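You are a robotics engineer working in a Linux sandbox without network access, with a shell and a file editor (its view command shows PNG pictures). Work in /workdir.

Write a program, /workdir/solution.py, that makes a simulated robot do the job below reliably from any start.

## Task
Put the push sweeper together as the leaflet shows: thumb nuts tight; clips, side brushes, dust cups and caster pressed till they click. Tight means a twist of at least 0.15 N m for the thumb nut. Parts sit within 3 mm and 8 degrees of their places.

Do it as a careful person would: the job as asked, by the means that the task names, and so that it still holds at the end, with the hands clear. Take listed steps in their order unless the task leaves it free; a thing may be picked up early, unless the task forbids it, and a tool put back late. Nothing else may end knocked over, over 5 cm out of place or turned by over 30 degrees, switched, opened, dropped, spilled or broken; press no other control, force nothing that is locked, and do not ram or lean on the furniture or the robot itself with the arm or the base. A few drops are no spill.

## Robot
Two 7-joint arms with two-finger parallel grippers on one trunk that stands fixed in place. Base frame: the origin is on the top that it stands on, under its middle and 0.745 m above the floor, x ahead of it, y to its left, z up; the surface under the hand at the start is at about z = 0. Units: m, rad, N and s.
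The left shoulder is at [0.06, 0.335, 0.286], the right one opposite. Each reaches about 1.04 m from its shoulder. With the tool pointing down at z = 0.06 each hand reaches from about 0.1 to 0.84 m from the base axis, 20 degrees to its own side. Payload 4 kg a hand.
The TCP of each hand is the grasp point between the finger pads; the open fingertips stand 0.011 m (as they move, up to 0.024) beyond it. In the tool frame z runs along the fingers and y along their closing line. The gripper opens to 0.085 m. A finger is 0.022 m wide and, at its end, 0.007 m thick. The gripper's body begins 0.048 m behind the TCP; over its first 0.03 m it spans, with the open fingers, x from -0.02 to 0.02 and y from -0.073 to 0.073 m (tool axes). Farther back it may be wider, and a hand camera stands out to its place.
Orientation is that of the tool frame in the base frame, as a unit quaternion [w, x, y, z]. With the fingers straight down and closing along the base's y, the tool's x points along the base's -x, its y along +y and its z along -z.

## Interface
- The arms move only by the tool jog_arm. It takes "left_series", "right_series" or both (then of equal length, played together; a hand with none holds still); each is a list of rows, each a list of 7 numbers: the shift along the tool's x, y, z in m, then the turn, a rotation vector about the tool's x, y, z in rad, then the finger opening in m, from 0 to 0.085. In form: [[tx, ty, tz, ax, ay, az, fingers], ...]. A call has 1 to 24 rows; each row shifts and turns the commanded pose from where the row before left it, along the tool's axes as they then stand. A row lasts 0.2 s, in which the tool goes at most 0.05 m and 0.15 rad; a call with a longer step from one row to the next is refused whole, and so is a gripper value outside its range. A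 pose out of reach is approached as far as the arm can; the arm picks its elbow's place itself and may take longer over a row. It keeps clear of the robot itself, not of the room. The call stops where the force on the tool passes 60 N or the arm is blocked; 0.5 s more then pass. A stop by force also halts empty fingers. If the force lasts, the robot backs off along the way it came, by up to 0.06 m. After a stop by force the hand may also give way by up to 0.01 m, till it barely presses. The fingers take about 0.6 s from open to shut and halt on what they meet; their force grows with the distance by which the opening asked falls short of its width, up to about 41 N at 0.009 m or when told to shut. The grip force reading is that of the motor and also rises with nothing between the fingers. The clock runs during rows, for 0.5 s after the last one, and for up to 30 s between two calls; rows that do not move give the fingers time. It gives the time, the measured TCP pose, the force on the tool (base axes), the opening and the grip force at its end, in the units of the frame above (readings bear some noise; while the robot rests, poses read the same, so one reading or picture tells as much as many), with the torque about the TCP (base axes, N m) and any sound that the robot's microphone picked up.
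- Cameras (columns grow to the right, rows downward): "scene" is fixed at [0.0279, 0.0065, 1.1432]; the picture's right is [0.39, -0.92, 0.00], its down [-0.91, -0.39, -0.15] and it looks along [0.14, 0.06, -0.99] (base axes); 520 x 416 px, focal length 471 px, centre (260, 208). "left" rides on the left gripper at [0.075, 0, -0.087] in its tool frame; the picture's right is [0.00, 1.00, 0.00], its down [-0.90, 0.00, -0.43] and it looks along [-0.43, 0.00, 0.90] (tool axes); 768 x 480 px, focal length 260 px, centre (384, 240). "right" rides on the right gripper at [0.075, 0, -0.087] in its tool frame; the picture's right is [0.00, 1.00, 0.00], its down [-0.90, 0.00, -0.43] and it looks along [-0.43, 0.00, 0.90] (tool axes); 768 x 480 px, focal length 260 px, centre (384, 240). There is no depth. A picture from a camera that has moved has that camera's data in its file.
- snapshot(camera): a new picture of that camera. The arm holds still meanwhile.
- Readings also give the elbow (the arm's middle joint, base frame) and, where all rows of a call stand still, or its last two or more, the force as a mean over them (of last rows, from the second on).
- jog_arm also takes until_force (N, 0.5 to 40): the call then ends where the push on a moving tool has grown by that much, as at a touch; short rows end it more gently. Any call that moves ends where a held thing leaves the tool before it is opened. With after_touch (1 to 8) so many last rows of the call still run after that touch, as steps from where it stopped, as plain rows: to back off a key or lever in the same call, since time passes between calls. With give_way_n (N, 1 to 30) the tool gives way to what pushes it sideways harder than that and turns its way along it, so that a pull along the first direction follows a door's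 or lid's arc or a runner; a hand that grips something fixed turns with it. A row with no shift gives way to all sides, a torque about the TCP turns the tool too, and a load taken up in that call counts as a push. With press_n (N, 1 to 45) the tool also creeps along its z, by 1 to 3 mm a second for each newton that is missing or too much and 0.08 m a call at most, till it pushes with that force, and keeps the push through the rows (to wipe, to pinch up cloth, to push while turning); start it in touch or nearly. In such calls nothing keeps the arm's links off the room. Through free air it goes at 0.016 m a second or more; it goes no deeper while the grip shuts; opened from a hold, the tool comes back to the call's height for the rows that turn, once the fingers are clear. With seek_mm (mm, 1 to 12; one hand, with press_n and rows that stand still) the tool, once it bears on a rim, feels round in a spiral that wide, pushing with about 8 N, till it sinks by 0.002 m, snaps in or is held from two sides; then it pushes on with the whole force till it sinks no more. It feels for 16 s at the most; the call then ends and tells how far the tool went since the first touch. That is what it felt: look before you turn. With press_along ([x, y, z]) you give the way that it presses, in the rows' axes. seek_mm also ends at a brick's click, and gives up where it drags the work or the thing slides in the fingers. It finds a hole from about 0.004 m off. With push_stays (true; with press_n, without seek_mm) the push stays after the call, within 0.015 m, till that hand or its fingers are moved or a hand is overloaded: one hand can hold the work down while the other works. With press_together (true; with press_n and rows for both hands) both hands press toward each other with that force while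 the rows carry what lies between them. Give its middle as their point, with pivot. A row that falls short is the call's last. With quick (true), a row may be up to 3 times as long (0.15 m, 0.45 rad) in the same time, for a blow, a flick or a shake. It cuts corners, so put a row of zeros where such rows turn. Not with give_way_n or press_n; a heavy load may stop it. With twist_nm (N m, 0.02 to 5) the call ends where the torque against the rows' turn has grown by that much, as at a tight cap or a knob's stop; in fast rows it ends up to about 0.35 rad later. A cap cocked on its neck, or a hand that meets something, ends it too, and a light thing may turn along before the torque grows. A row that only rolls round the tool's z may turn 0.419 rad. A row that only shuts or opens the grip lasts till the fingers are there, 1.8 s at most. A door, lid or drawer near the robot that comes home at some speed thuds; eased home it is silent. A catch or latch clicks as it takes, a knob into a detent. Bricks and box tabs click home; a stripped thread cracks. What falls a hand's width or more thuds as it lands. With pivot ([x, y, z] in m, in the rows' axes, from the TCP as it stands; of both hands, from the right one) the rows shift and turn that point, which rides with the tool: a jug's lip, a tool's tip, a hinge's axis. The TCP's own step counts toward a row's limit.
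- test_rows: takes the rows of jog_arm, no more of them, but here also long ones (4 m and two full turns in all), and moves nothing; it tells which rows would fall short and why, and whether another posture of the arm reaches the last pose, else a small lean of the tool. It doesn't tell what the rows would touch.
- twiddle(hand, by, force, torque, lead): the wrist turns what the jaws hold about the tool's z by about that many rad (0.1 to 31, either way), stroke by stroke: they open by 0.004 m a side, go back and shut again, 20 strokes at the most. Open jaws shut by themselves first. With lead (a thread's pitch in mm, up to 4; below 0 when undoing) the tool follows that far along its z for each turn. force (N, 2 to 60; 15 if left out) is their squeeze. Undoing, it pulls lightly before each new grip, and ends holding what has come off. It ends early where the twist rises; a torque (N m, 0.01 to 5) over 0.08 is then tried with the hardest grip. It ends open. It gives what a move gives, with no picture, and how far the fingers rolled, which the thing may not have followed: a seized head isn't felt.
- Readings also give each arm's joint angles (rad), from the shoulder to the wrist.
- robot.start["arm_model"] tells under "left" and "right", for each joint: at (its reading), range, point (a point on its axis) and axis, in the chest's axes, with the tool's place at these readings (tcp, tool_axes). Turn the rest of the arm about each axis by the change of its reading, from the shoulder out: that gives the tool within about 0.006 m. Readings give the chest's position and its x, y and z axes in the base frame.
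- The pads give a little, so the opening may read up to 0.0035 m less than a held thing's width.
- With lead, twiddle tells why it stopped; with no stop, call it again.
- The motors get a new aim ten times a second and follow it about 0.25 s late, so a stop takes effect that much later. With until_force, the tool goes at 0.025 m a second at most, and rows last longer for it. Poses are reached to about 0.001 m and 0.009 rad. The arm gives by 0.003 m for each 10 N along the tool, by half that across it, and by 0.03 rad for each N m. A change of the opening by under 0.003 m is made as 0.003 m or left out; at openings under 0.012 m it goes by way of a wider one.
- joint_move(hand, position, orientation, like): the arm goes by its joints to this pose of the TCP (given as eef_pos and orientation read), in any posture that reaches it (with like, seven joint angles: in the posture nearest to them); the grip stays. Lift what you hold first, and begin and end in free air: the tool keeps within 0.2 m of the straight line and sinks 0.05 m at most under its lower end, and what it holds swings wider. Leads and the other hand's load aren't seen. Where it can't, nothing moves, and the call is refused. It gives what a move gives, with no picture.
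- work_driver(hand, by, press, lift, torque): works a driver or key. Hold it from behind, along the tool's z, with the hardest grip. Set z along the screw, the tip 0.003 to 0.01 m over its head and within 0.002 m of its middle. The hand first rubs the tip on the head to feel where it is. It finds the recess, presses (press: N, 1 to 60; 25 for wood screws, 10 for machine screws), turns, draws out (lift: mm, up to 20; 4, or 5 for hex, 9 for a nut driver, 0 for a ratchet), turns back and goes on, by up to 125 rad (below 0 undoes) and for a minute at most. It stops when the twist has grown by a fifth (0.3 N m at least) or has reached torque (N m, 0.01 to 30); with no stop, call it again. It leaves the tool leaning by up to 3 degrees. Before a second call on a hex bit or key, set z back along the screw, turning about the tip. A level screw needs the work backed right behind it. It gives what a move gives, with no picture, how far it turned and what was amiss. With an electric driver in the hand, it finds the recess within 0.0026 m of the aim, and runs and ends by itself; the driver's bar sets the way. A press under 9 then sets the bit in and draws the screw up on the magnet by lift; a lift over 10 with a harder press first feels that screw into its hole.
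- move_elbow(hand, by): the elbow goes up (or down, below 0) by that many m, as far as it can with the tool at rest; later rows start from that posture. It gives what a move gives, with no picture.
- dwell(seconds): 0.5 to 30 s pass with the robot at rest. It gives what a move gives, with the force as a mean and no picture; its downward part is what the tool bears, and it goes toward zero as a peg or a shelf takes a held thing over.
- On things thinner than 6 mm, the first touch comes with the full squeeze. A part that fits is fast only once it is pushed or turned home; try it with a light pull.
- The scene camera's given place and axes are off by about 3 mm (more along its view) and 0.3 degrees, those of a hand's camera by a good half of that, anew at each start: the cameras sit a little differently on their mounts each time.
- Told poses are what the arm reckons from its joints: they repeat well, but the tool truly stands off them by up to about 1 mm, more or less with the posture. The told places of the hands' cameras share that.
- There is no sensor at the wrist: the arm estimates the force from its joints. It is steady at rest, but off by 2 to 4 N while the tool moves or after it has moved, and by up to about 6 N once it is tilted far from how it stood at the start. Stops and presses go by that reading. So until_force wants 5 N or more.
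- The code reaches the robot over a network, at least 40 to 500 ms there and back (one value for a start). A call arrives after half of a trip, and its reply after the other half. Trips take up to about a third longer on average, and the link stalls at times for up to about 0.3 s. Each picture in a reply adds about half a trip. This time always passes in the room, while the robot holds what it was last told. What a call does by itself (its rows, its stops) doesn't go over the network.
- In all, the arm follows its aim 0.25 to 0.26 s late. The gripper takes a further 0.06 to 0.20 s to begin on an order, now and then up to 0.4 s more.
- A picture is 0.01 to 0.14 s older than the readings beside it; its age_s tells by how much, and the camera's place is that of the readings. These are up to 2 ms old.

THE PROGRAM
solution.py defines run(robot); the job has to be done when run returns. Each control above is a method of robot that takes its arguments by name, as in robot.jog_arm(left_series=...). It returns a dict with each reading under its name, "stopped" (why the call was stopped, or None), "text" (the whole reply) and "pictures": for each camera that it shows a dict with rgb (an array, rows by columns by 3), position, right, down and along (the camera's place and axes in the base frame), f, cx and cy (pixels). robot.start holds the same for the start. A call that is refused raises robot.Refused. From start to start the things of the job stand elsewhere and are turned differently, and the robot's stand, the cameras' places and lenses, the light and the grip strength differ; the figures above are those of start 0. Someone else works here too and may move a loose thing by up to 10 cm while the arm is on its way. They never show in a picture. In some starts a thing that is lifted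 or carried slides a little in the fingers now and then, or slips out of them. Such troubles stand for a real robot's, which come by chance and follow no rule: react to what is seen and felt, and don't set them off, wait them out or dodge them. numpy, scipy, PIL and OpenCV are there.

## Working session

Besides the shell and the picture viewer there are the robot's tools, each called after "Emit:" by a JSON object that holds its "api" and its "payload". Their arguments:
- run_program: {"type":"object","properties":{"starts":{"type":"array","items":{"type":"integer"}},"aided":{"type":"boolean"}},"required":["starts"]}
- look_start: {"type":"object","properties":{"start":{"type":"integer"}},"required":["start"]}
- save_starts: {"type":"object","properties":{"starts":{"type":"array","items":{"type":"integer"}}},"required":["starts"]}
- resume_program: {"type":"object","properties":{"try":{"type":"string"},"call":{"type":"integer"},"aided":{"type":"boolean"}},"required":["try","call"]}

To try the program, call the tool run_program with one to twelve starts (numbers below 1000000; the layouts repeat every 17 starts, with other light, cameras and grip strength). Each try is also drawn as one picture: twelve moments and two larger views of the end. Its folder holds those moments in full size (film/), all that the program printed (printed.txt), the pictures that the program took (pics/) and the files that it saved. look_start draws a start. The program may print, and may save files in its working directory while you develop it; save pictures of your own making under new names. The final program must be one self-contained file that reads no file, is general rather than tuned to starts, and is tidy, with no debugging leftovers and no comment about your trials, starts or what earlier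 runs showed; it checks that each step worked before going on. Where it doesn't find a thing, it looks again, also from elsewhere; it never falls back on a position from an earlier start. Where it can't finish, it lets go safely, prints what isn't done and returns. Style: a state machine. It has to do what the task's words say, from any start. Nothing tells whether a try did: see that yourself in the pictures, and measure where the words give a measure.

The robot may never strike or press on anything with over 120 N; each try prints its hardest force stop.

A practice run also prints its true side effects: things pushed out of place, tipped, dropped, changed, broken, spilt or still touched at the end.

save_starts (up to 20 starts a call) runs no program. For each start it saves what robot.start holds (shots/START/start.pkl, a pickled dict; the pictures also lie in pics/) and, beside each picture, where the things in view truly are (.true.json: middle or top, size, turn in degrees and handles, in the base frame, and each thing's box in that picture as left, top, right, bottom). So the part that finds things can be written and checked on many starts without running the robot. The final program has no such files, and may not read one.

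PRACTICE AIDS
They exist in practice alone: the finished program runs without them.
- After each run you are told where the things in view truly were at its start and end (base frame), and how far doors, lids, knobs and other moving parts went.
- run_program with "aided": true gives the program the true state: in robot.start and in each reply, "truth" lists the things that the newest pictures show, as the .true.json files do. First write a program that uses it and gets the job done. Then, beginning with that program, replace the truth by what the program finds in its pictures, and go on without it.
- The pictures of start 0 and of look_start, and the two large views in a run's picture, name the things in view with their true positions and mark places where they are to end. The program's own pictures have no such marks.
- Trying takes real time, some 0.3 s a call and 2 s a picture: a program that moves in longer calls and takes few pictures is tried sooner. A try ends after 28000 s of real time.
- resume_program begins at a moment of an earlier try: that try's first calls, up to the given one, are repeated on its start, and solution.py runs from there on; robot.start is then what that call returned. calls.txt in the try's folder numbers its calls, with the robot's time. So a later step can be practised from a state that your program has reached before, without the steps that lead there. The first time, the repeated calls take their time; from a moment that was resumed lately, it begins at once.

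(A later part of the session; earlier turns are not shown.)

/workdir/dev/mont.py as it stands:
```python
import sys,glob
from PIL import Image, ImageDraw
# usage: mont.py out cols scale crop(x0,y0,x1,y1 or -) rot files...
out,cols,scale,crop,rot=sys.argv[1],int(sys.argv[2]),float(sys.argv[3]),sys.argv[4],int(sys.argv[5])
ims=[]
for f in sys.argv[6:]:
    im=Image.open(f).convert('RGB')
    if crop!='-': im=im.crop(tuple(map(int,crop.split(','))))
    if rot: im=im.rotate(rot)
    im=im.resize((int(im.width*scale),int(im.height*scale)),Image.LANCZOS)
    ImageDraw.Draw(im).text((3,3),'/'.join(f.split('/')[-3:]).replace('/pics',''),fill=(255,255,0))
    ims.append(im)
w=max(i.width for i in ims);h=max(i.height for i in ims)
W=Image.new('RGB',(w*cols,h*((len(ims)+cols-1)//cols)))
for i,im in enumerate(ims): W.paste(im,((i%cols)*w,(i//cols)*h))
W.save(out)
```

View /workdir/v/a.png

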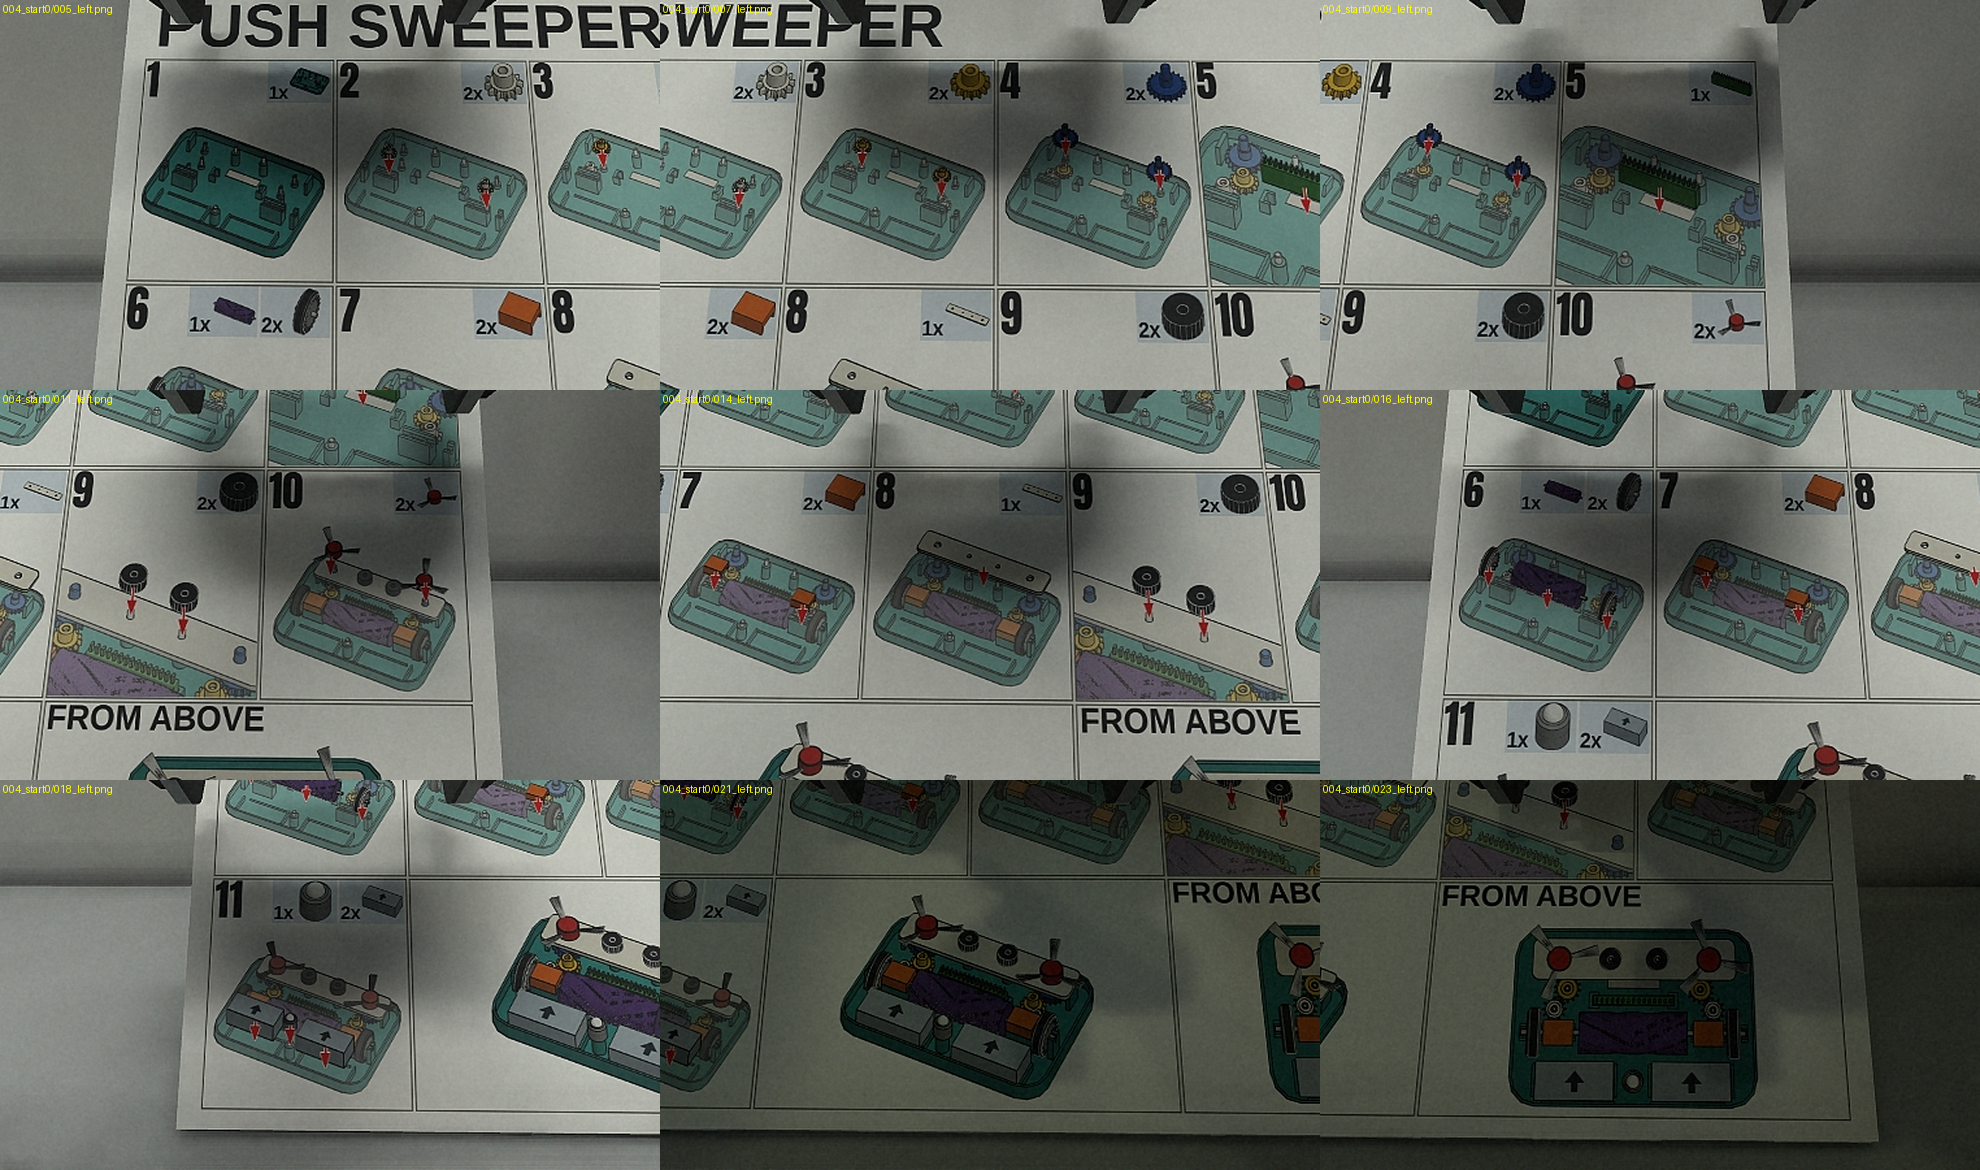

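View /workdir/v/b.png

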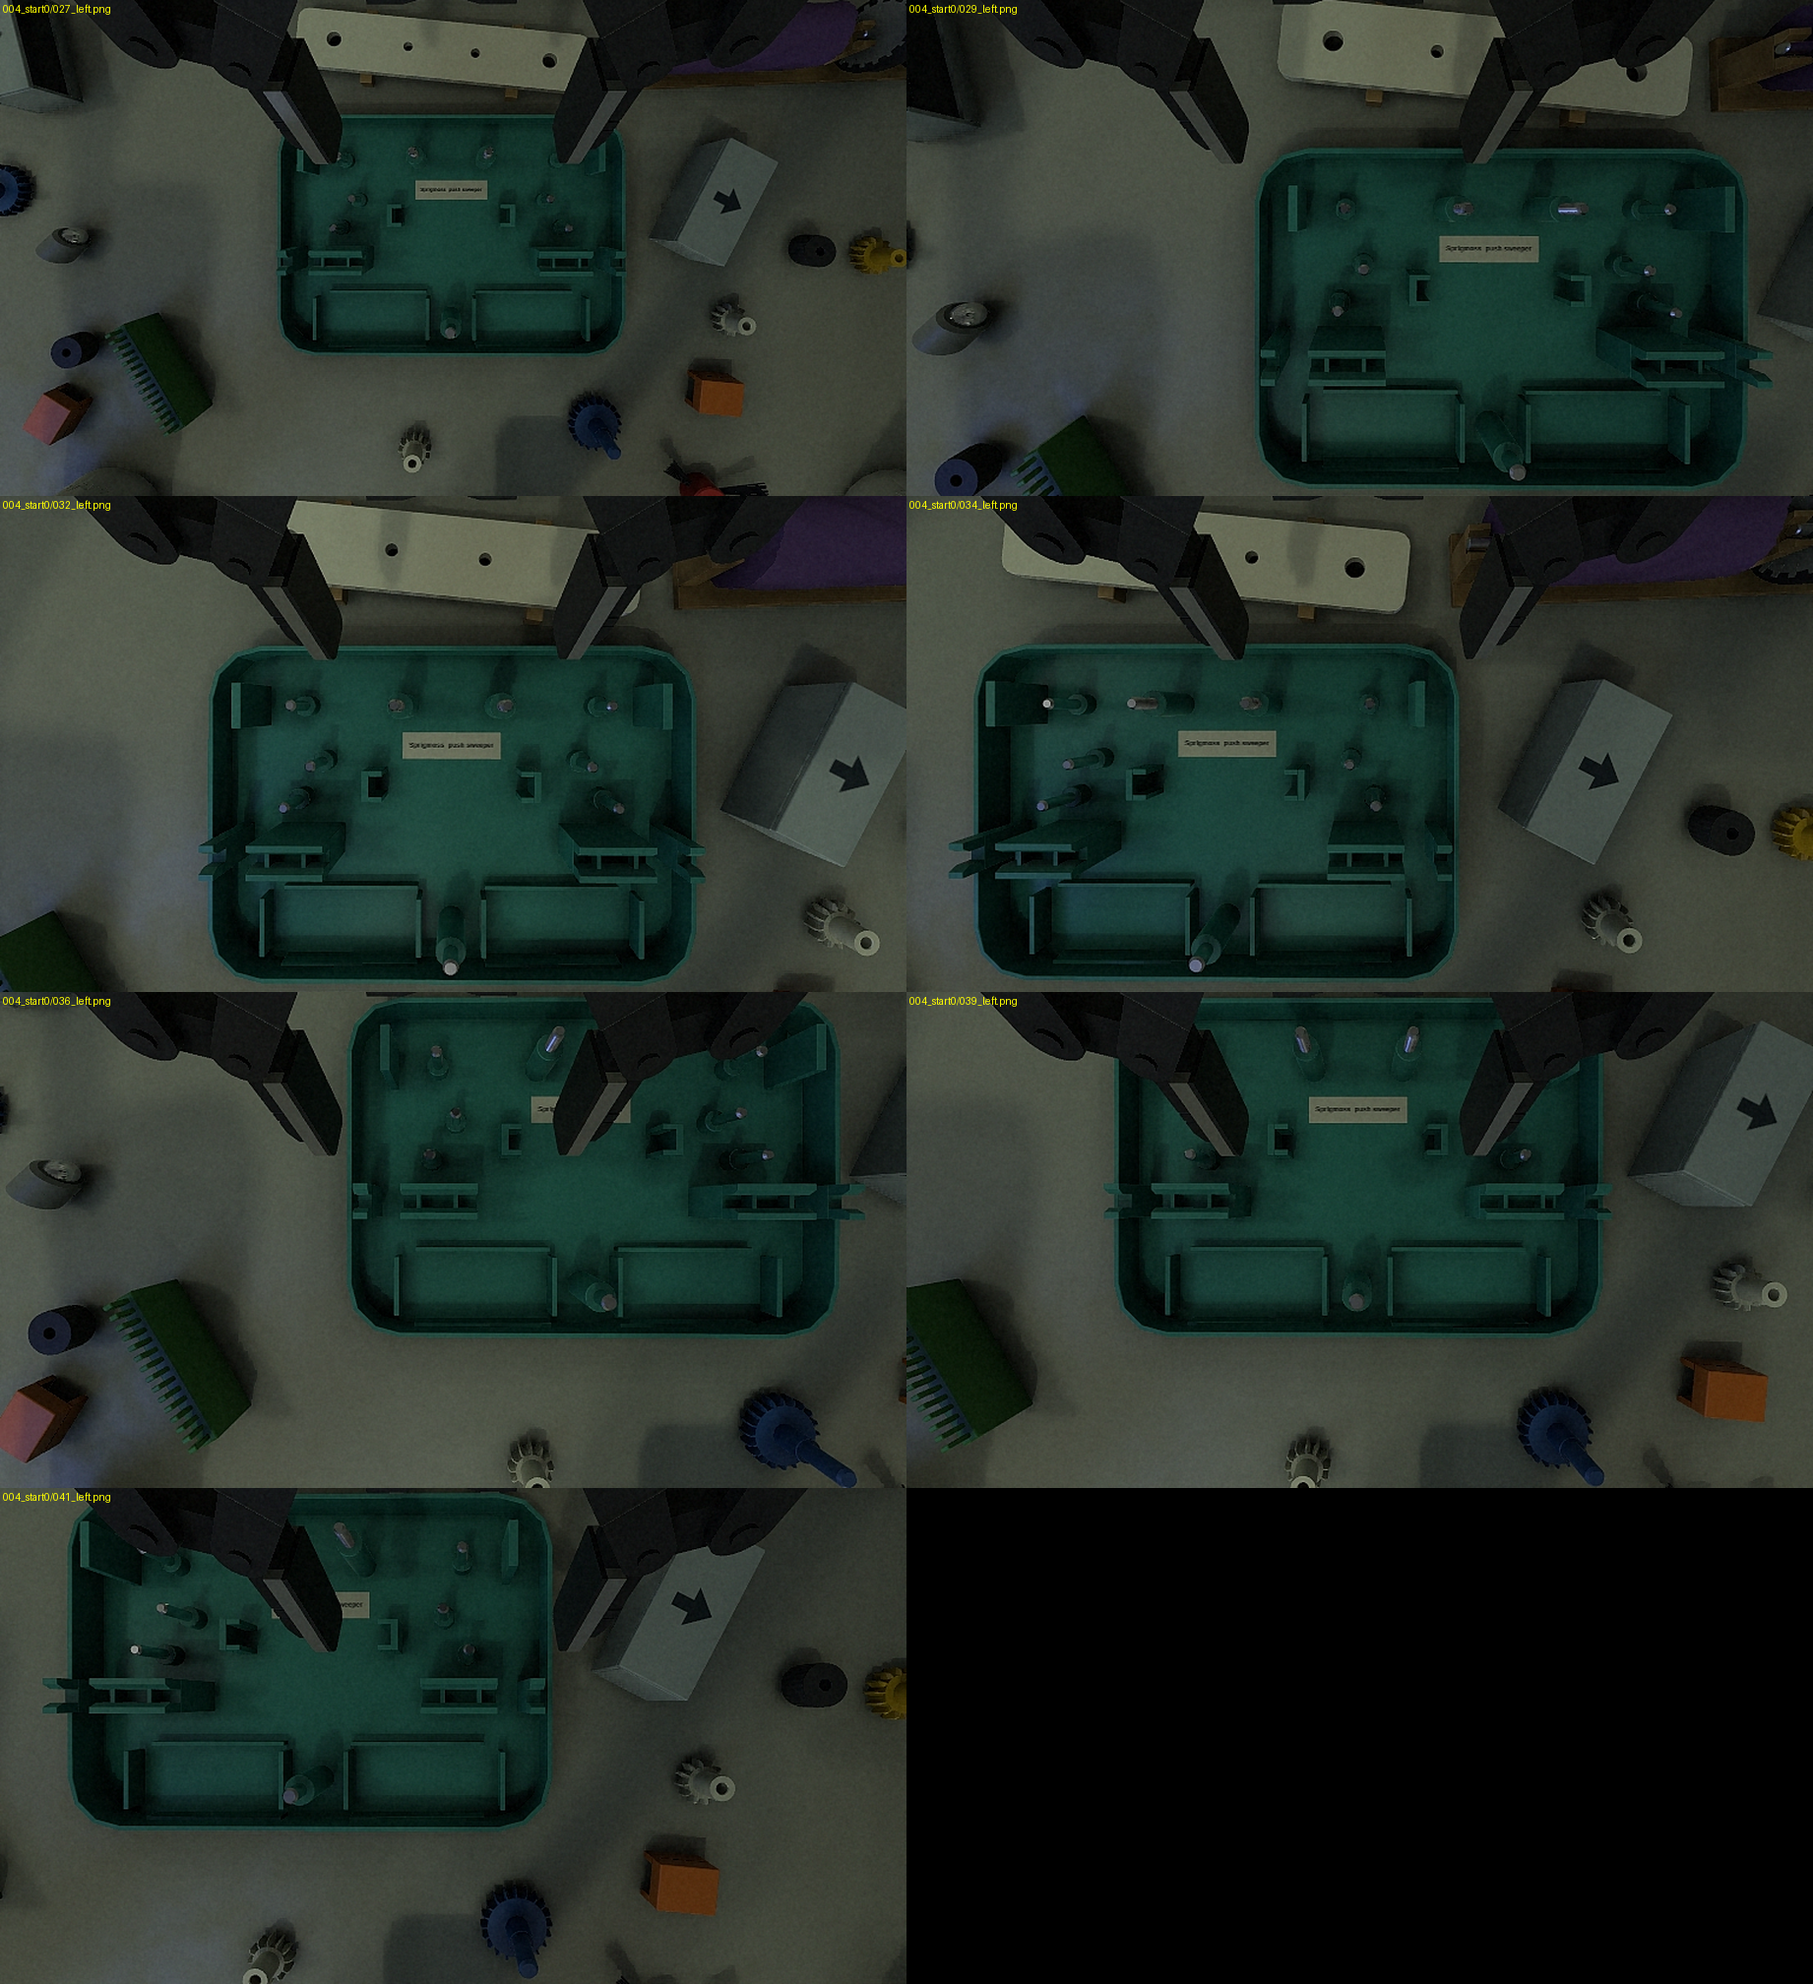

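```bash
cd /workdir; F=($(ls runs/004_start0/pics/*_left.png)); python3 dev/mont.py v/b.png 2 1.1 0,0,768,420 180 ${F[@]:17:10}; cat runs/004_start0/pics/018_left.json runs/004_start0/pics/021_left.json; ls -l --time-style=full-iso runs/004_start0/pics/*.png | cut -c30-
```

```text
{"position": [0.4398, 0.2611, 0.1468], "right": [-0.0004, 1.0, 0.0004], "down": [0.3677, -0.0002, 0.9299], "along": [0.9299, 0.0006, -0.3677], "f": 260.0, "cx": 384.0, "cy": 240.0, "age_s": 0.034}{"position": [0.4396, 0.1397, 0.1466], "right": [-0.0006, 1.0, 0.0015], "down": [0.3678, -0.0011, 0.9299], "along": [0.9299, 0.0011, -0.3678], "f": 260.0, "cx": 384.0, "cy": 240.0, "age_s": 0.026}68 1970-01-01 00:00:00.000000000 +0000 runs/004_start0/pics/000_left.png
27 1970-01-01 00:00:00.000000000 +0000 runs/004_start0/pics/000_right.png
39 1970-01-01 00:00:00.000000000 +0000 runs/004_start0/pics/000_scene.png
35 1970-01-01 00:00:00.000000000 +0000 runs/004_start0/pics/005_left.png
72 1970-01-01 00:00:00.000000000 +0000 runs/004_start0/pics/007_left.png
76 1970-01-01 00:00:00.000000000 +0000 runs/004_start0/pics/009_left.png
64 1970-01-01 00:00:00.000000000 +0000 runs/004_start0/pics/011_left.png
48 1970-01-01 00:00:00.000000000 +0000 runs/004_start0/pics/014_left.png
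56 1970-01-01 00:00:00.000000000 +0000 runs/004_start0/pics/016_left.png
61 1970-01-01 00:00:00.000000000 +0000 runs/004_start0/pics/018_left.png
95 1970-01-01 00:00:00.000000000 +0000 runs/004_start0/pics/021_left.png
62 1970-01-01 00:00:00.000000000 +0000 runs/004_start0/pics/023_left.png
78 1970-01-01 00:00:00.000000000 +0000 runs/004_start0/pics/027_left.png
33 1970-01-01 00:00:00.000000000 +0000 runs/004_start0/pics/029_left.png
99 1970-01-01 00:00:00.000000000 +0000 runs/004_start0/pics/032_left.png
33 1970-01-01 00:00:00.000000000 +0000 runs/004_start0/pics/034_left.png
62 1970-01-01 00:00:00.000000000 +0000 runs/004_start0/pics/036_left.png
79 1970-01-01 00:00:00.000000000 +0000 runs/004_start0/pics/039_left.png
31 1970-01-01 00:00:00.000000000 +0000 runs/004_start0/pics/041_left.png
62 1970-01-01 00:00:00.000000000 +0000 runs/004_start0/pics/043_left.png
87 1970-01-01 00:00:00.000000000 +0000 runs/004_start0/pics/045_left.png
76 1970-01-01 00:00:00.000000000 +0000 runs/004_start0/pics/048_left.png
51 1970-01-01 00:00:00.000000000 +0000 runs/004_start0/pics/050_left.png
00 1970-01-01 00:00:00.000000000 +0000 runs/004_start0/pics/053_left.png
30 1970-01-01 00:00:00.000000000 +0000 runs/004_start0/pics/055_left.png
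74 1970-01-01 00:00:00.000000000 +0000 runs/004_start0/pics/058_left.png
56 1970-01-01 00:00:00.000000000 +0000 runs/004_start0/pics/060_left.png
22 1970-01-01 00:00:00.000000000 +0000 runs/004_start0/pics/062_left.png
76 1970-01-01 00:00:00.000000000 +0000 runs/004_start0/pics/065_left.png
```

View /workdir/runs/004_start0/film.png

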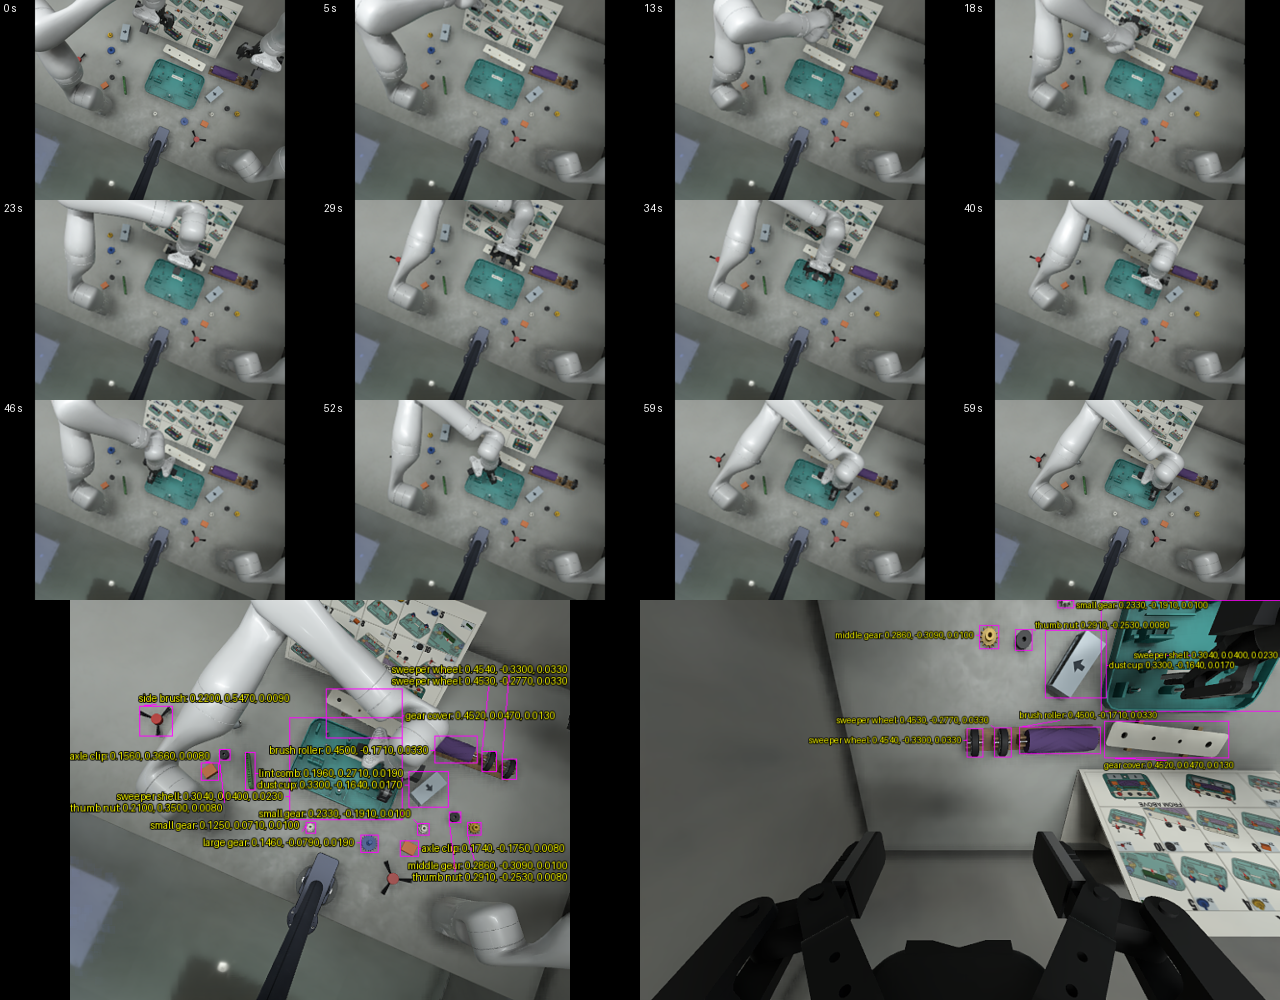

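View /workdir/v/b.png

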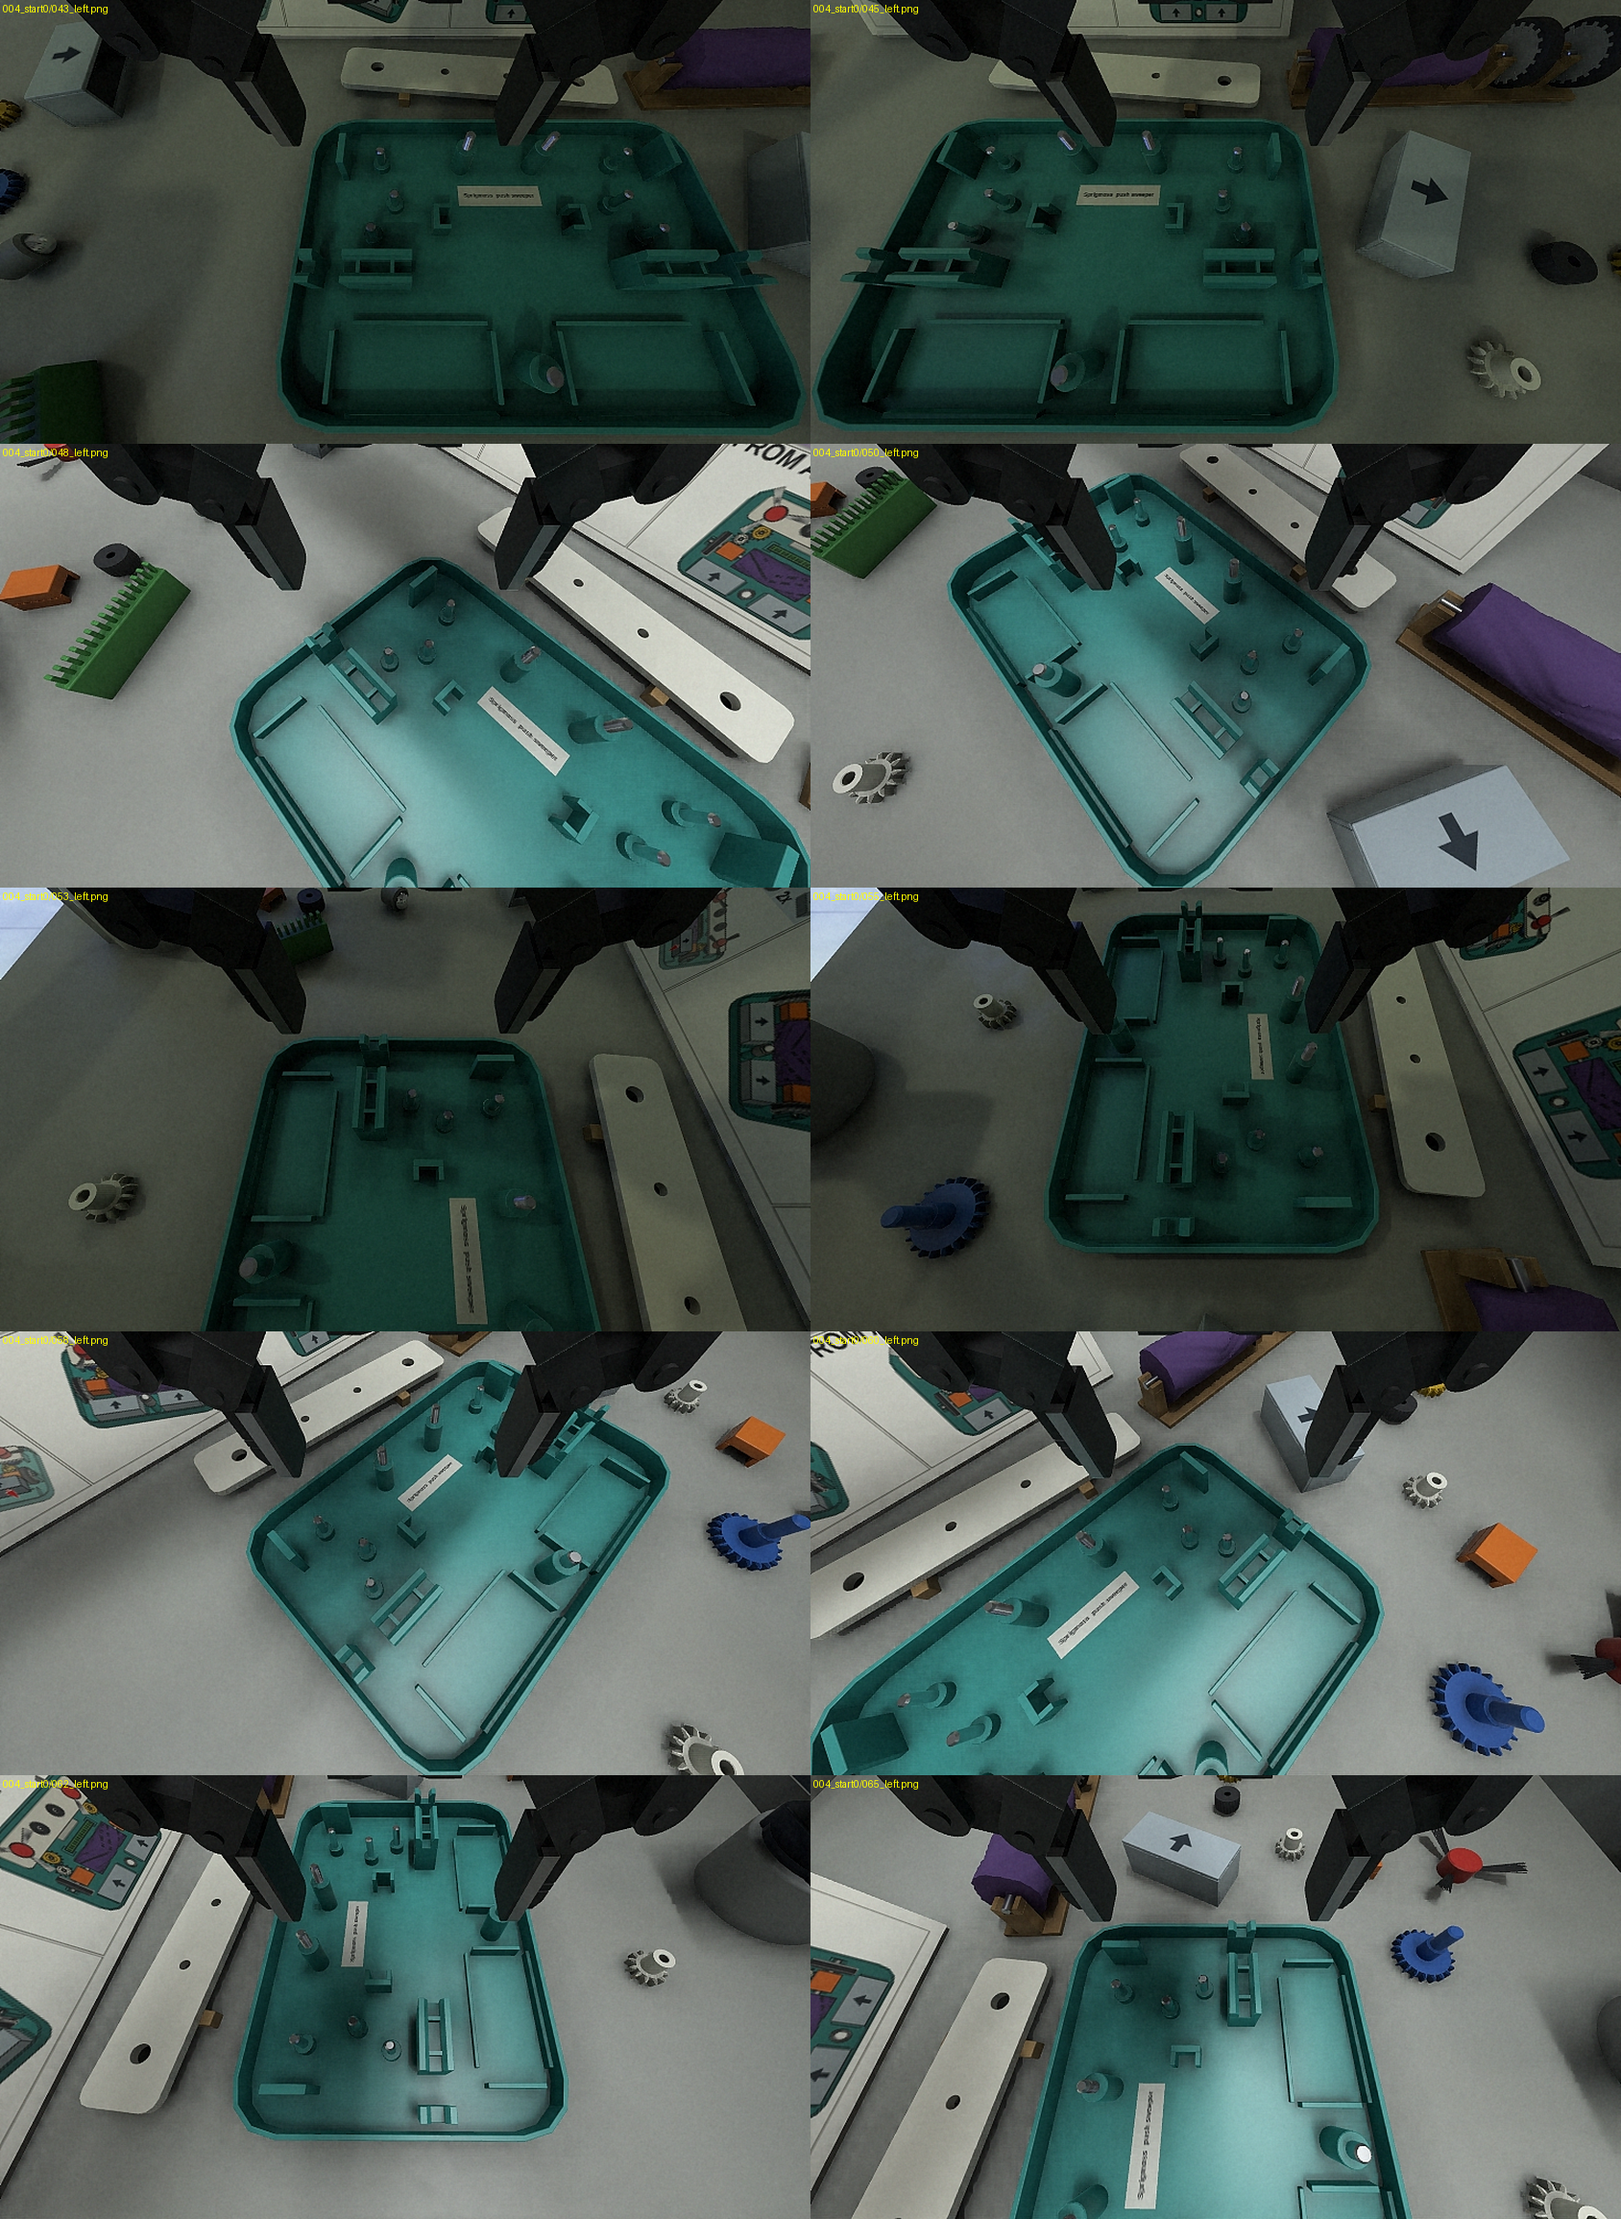

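```bash
cd /workdir; cat > dev/k.py <<'EOF'
import pickle,numpy as np
from scipy.spatial.transform import Rotation as Rot
np.set_printoptions(precision=4,suppress=True)
def fk(m,q):
    R=np.eye(3);t=np.zeros(3);P=[];A=[]
    for i in range(7):
        a=np.array(m['axis'][i]);a/=np.linalg.norm(a);p=np.array(m['point'][i])
        P.append(R@p+t);A.append(R@a)
        Ri=Rot.from_rotvec(a*(q[i]-m['at'][i])).as_matrix()
        t=R@(p-Ri@p)+t;R=R@Ri
    return np.array(P),np.array(A),R@np.array(m['tcp'])+t,R@np.array(m['tool_axes']).T
if __name__=='__main__':
  for st in [0,6]:
    s=pickle.load(open(f'shots/{st}/start.pkl','rb'))
    for h in ['left','right']:
        m=s['arm_model'][h]
        P,A,p,R=fk(m,np.zeros(7)); print(st,h); print(np.c_[P,A]); print(p,R.ravel())
  for st in range(17):
    s=pickle.load(open(f'shots/{st}/start.pkl','rb'))
    print(st,np.array(s['left_joint angles']).round(2),s['left_elbow'],np.array(s['right_joint angles']).round(2),s['right_elbow'],s['left_orientation'])
EOF
python3 dev/k.py
```

```text
0 left
[[ 0.06    0.33   -0.1283  0.      0.     -1.    ]
 [ 0.06    0.3354  0.     -0.      1.      0.    ]
 [ 0.06    0.3418  0.2104 -0.0001  0.      1.    ]
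 [ 0.06    0.3353  0.4208  0.      1.     -0.    ]
 [ 0.0599  0.329   0.6292  0.      0.0001  1.    ]
 [ 0.0599  0.3288  0.7351  0.0001  1.     -0.0001]
 [ 0.0599  0.3287  0.9026  0.0001  0.0001  1.    ]]
[0.0599 0.3287 1.0446] [-1.     -0.0001  0.0001  0.0001 -1.      0.0001  0.0001  0.0001  1.    ]
0 right
[[ 0.06   -0.33   -0.1283  0.      0.      1.    ]
 [ 0.06   -0.3353  0.     -0.0001  1.      0.    ]
 [ 0.06   -0.3418  0.2104  0.      0.0001 -1.    ]
 [ 0.06   -0.3354  0.4208 -0.0001  1.      0.    ]
 [ 0.06   -0.329   0.6291 -0.0001  0.     -1.    ]
 [ 0.06   -0.3289  0.7351 -0.0001  1.      0.    ]
 [ 0.06   -0.3287  0.9025 -0.      0.     -1.    ]]
[ 0.06   -0.3287  1.0446] [-1.      0.0001  0.     -0.0001 -1.     -0.      0.0001 -0.      1.    ]
6 left
[[ 0.06    0.33   -0.1283  0.      0.     -1.    ]
 [ 0.06    0.3354  0.      0.0001  1.      0.    ]
 [ 0.06    0.3418  0.2104 -0.0001  0.      1.    ]
 [ 0.06    0.3354  0.4208  0.0001  1.     -0.    ]
 [ 0.0599  0.329   0.6293 -0.0002  0.0001  1.    ]
 [ 0.0599  0.3289  0.7352  0.0001  1.     -0.0001]
 [ 0.0598  0.3287  0.9027 -0.0001  0.0001  1.    ]]
[0.0598 0.3287 1.0447] [-1.     -0.     -0.0001  0.     -1.      0.0001 -0.0001  0.0001  1.    ]
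6 right
[[ 0.06   -0.33   -0.1283  0.      0.      1.    ]
 [ 0.06   -0.3354 -0.     -0.0001  1.      0.    ]
 [ 0.06   -0.3418  0.2104 -0.      0.     -1.    ]
 [ 0.06   -0.3354  0.4208 -0.0001  1.      0.0001]
 [ 0.06   -0.329   0.6293  0.0001  0.0001 -1.    ]
 [ 0.06   -0.3289  0.7352 -0.0001  1.      0.0001]
 [ 0.06   -0.3287  0.9027 -0.      0.0001 -1.    ]]
[ 0.0599 -0.3288  1.0447] [-1.      0.0001  0.     -0.0001 -1.     -0.0001  0.     -0.0001  1.    ]
0 [-0.05  0.22 -0.52  1.57  0.11  1.38  2.66] [0.1471, 0.3409, 0.697] [-0.54  0.38 -1.25  1.54  0.36  1.48  2.41] [0.1852, -0.415, 0.6789] [0.0, 0.0, 1.0, 0.0]
1 [ 0.5   0.73 -0.27  0.83  0.18  1.59  2.44] [0.308, 0.1999, 0.6] [ 1.81 -0.72  1.17  1.78  0.66  1.67  2.47] [0.1331, -0.593, 0.606] [0.0, 0.001, 1.0, 0.0]
2 [ 2.17 -0.6   1.29  1.77  0.57  1.56  2.21] [0.198, 0.515, 0.638] [ 0.59  0.28 -0.17  1.56  0.05  1.31  2.38] [0.1579, -0.2712, 0.6908] [0.0, 0.0, 1.0, 0.0]
3 [ 0.47  0.23 -0.28  1.54  0.06  1.38  2.39] [0.148, 0.2922, 0.6958] [-0.74  0.58 -1.43  1.5   0.57  1.56  2.47] [0.217, -0.49, 0.6421] [0.0, 0.0, 1.0, 0.0]
4 [ 0.4   0.49 -0.33  1.46  0.16  1.22  2.4 ] [0.243, 0.2589, 0.6581] [ 0.21  0.35  0.76  1.65 -0.25  1.24 -2.54] [0.2069, -0.3071, 0.679] [0.0, 0.0, 1.0, 0.0]
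5 [-0.12  0.36 -0.76  1.64  0.26  1.24  2.46] [0.204, 0.355, 0.6801] [-0.05  0.34 -0.69  1.51  0.22  1.37  2.48] [0.1939, -0.344, 0.6841] [-0.001, 0.001, 1.0, 0.0]
6 [ 0.33  0.62 -0.39  0.91  0.22  1.65  2.51] [0.2899, 0.2581, 0.6311] [ 0.78  0.36  1.47  1.66 -0.36  1.45 -2.42] [0.178, -0.228, 0.6769] [0.001, 0.001, 1.0, 0.0]
7 [-0.11  0.29 -0.66  1.62  0.18  1.3   2.56] [0.1731, 0.349, 0.691] [-0.56  0.45 -0.98  1.68  0.39  1.22  2.64] [0.206, -0.432, 0.667] [0.0, 0.0, 1.0, 0.0]
8 [-0.09  0.34 -0.74  1.55  0.23  1.34  2.48] [0.196, 0.349, 0.6839] [-0.46  0.56 -1.16  1.44  0.51  1.47  2.45] [0.252, -0.4359, 0.645] [0.001, 0.001, 1.0, 0.001]
9 [ 0.39  0.67 -0.38  0.91  0.24  1.6   2.46] [0.3031, 0.2379, 0.6171] [ 0.58  0.44  1.16  1.55 -0.4   1.42 -2.54] [0.217, -0.2372, 0.665] [0.0, 0.0, 1.0, 0.0]
10 [ 0.45  0.7  -0.32  0.79  0.21  1.68  2.46] [0.3041, 0.2189, 0.61] [-0.04  0.28  0.64  1.62 -0.17  1.29 -2.43] [0.1801, -0.341, 0.689] [0.0, 0.0, 1.0, 0.0]
11 [ 0.57  0.74 -0.15  0.68  0.1   1.72  2.48] [0.303, 0.1809, 0.5961] [-0.56  0.38  0.2   1.4  -0.08  1.36 -2.38] [0.191, -0.418, 0.6759] [0.0, 0.0, 1.0, 0.0]
12 [ 0.61  0.51 -0.06  1.38  0.03  1.26  2.47] [0.2301, 0.2168, 0.6541] [ 0.32  0.58  0.91  1.38 -0.46  1.4  -2.56] [0.2851, -0.2638, 0.6353] [0.0, 0.0, 1.0, 0.001]
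13 [ 1.99 -0.77  1.21  1.73  0.72  1.7   2.36] [0.1849, 0.589, 0.5929] [ 0.36  0.39 -0.32  1.27  0.12  1.5   2.48] [0.2101, -0.2799, 0.6759] [0.001, 0.001, 1.0, 0.002]
14 [ 0.65  0.46 -0.34  1.39  0.15  1.31  2.15] [0.2121, 0.2221, 0.663] [ 0.25  0.42  0.81  1.68 -0.32  1.18 -2.5 ] [0.231, -0.2939, 0.668] [0.0, 0.0, 1.0, 0.0]
15 [ 0.83  0.47 -0.06  1.42  0.03  1.26  2.25] [0.191, 0.1941, 0.662] [ 0.04  0.48  0.69  1.47 -0.31  1.31 -2.47] [0.256, -0.3289, 0.658] [0.0, 0.0, 1.0, 0.0]
16 [ 0.58  0.76 -0.16  0.81  0.11  1.58  2.45] [0.3049, 0.177, 0.5919] [-0.24  0.38  0.48  1.54 -0.18  1.26 -2.39] [0.2142, -0.3741, 0.675] [0.0, 0.001, 1.0, 0.0]
```

Emit:
{"api": "save_starts", "payload": {"starts": [17,23,34,40,500000,999999]}}

```text
shots/17: start.pkl, pics/000_scene.true.json, pics/000_right.true.json, pics/000_left.true.json
shots/23: start.pkl, pics/000_scene.true.json, pics/000_right.true.json, pics/000_left.true.json
shots/34: start.pkl, pics/000_scene.true.json, pics/000_right.true.json, pics/000_left.true.json
shots/40: start.pkl, pics/000_scene.true.json, pics/000_right.true.json, pics/000_left.true.json
shots/500000: start.pkl, pics/000_scene.true.json, pics/000_right.true.json, pics/000_left.true.json
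shots/999999: start.pkl, pics/000_scene.true.json, pics/000_right.true.json, pics/000_left.true.json
```

```bash
cd /workdir; python3 -c "
import json,pickle
for i in [0,17,34,6,23,40,500000,500000%17,999999,999999%17]:
    th=json.load(open(f'shots/{i}/pics/000_scene.true.json'))['things']
    s=pickle.load(open(f'shots/{i}/start.pkl','rb'))
    print(i,i%17,s['left_eef_pos'],s['pictures']['left']['f'],s['pictures']['left']['rgb'].shape,s['pictures']['scene']['position'],s['pictures']['scene']['f'],[(t['name'][:5],t['centre'][:2],t['yaw']) for t in th[:3]])
"; python3 dev/mont.py v/a.png 4 0.62 - 180 $(for i in 1 2 6 7 8 11 13 15 17 23 34 40; do echo shots/$i/pics/000_right.png; done)
```

```text
0 0 [0.4181, 0.1924, 0.3296] 260.0 (480, 768, 3) [0.0279 0.0065 1.1432] 471.0 [('sweep', [0.304, 0.04], -90.0), ('small', [0.125, 0.071], -119.0), ('middl', [0.416, 0.458], -157.0)]
17 0 [0.425, 0.1775, 0.3459] 260.0 (480, 768, 3) [-0.135  -0.3876  0.9477] 477.8 [('sweep', [0.304, 0.04], -90.0), ('small', [0.125, 0.071], -119.0), ('middl', [0.416, 0.458], -157.0)]
34 0 [0.4194, 0.1899, 0.3182] 260.0 (480, 768, 3) [-0.328   0.9733  1.0661] 570.1 [('sweep', [0.304, 0.04], -90.0), ('small', [0.125, 0.071], -119.0), ('middl', [0.416, 0.458], -157.0)]
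6 6 [0.5389, 0.0667, 0.3466] 260.0 (480, 768, 3) [-0.7751  0.1714  0.8577] 571.5 [('sweep', [0.249, -0.13], -48.0), ('small', [0.253, 0.082], -37.0), ('middl', [0.125, -0.27], -69.0)]
23 6 [0.5413, 0.0483, 0.3373] 260.0 (480, 768, 3) [-0.3255 -0.1693  0.9109] 393.5 [('sweep', [0.249, -0.13], -48.0), ('small', [0.253, 0.082], -37.0), ('middl', [0.125, -0.27], -69.0)]
40 6 [0.3765, 0.0011, 0.2389] 260.0 (480, 768, 3) [-1.121  -0.1695  1.1731] 571.5 [('sweep', [0.249, -0.13], -48.0), ('small', [0.253, 0.082], -37.0), ('middl', [0.125, -0.27], -69.0)]
500000 13 [0.4407, 0.3191, 0.3116] 260.0 (480, 768, 3) [-0.0291  0.0022  1.1438] 363.8 [('sweep', [0.258, 0.137], -90.0), ('small', [0.339, 0.415], -17.0), ('large', [0.251, 0.545], 81.0)]
13 13 [0.4017, 0.3657, 0.327] 260.0 (480, 768, 3) [-0.3414  1.3978  0.3894] 571.5 [('sweep', [0.258, 0.137], -90.0), ('small', [0.339, 0.415], -17.0), ('middl', [0.086, 0.478], 78.0)]
999999 8 [0.4314, 0.1589, 0.3288] 260.0 (480, 768, 3) [-0.3551  1.1195  0.9739] 571.5 [('sweep', [0.244, 0.1], -90.0), ('small', [0.148, 0.296], -161.0), ('middl', [0.135, 0.499], 168.0)]
8 8 [0.4323, 0.1549, 0.3026] 260.0 (480, 768, 3) [-0.0366  0.0766  1.1946] 421.5 [('sweep', [0.244, 0.1], -90.0), ('small', [0.148, 0.296], -161.0), ('sweep', [0.401, -0.245], -90.0)]
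```

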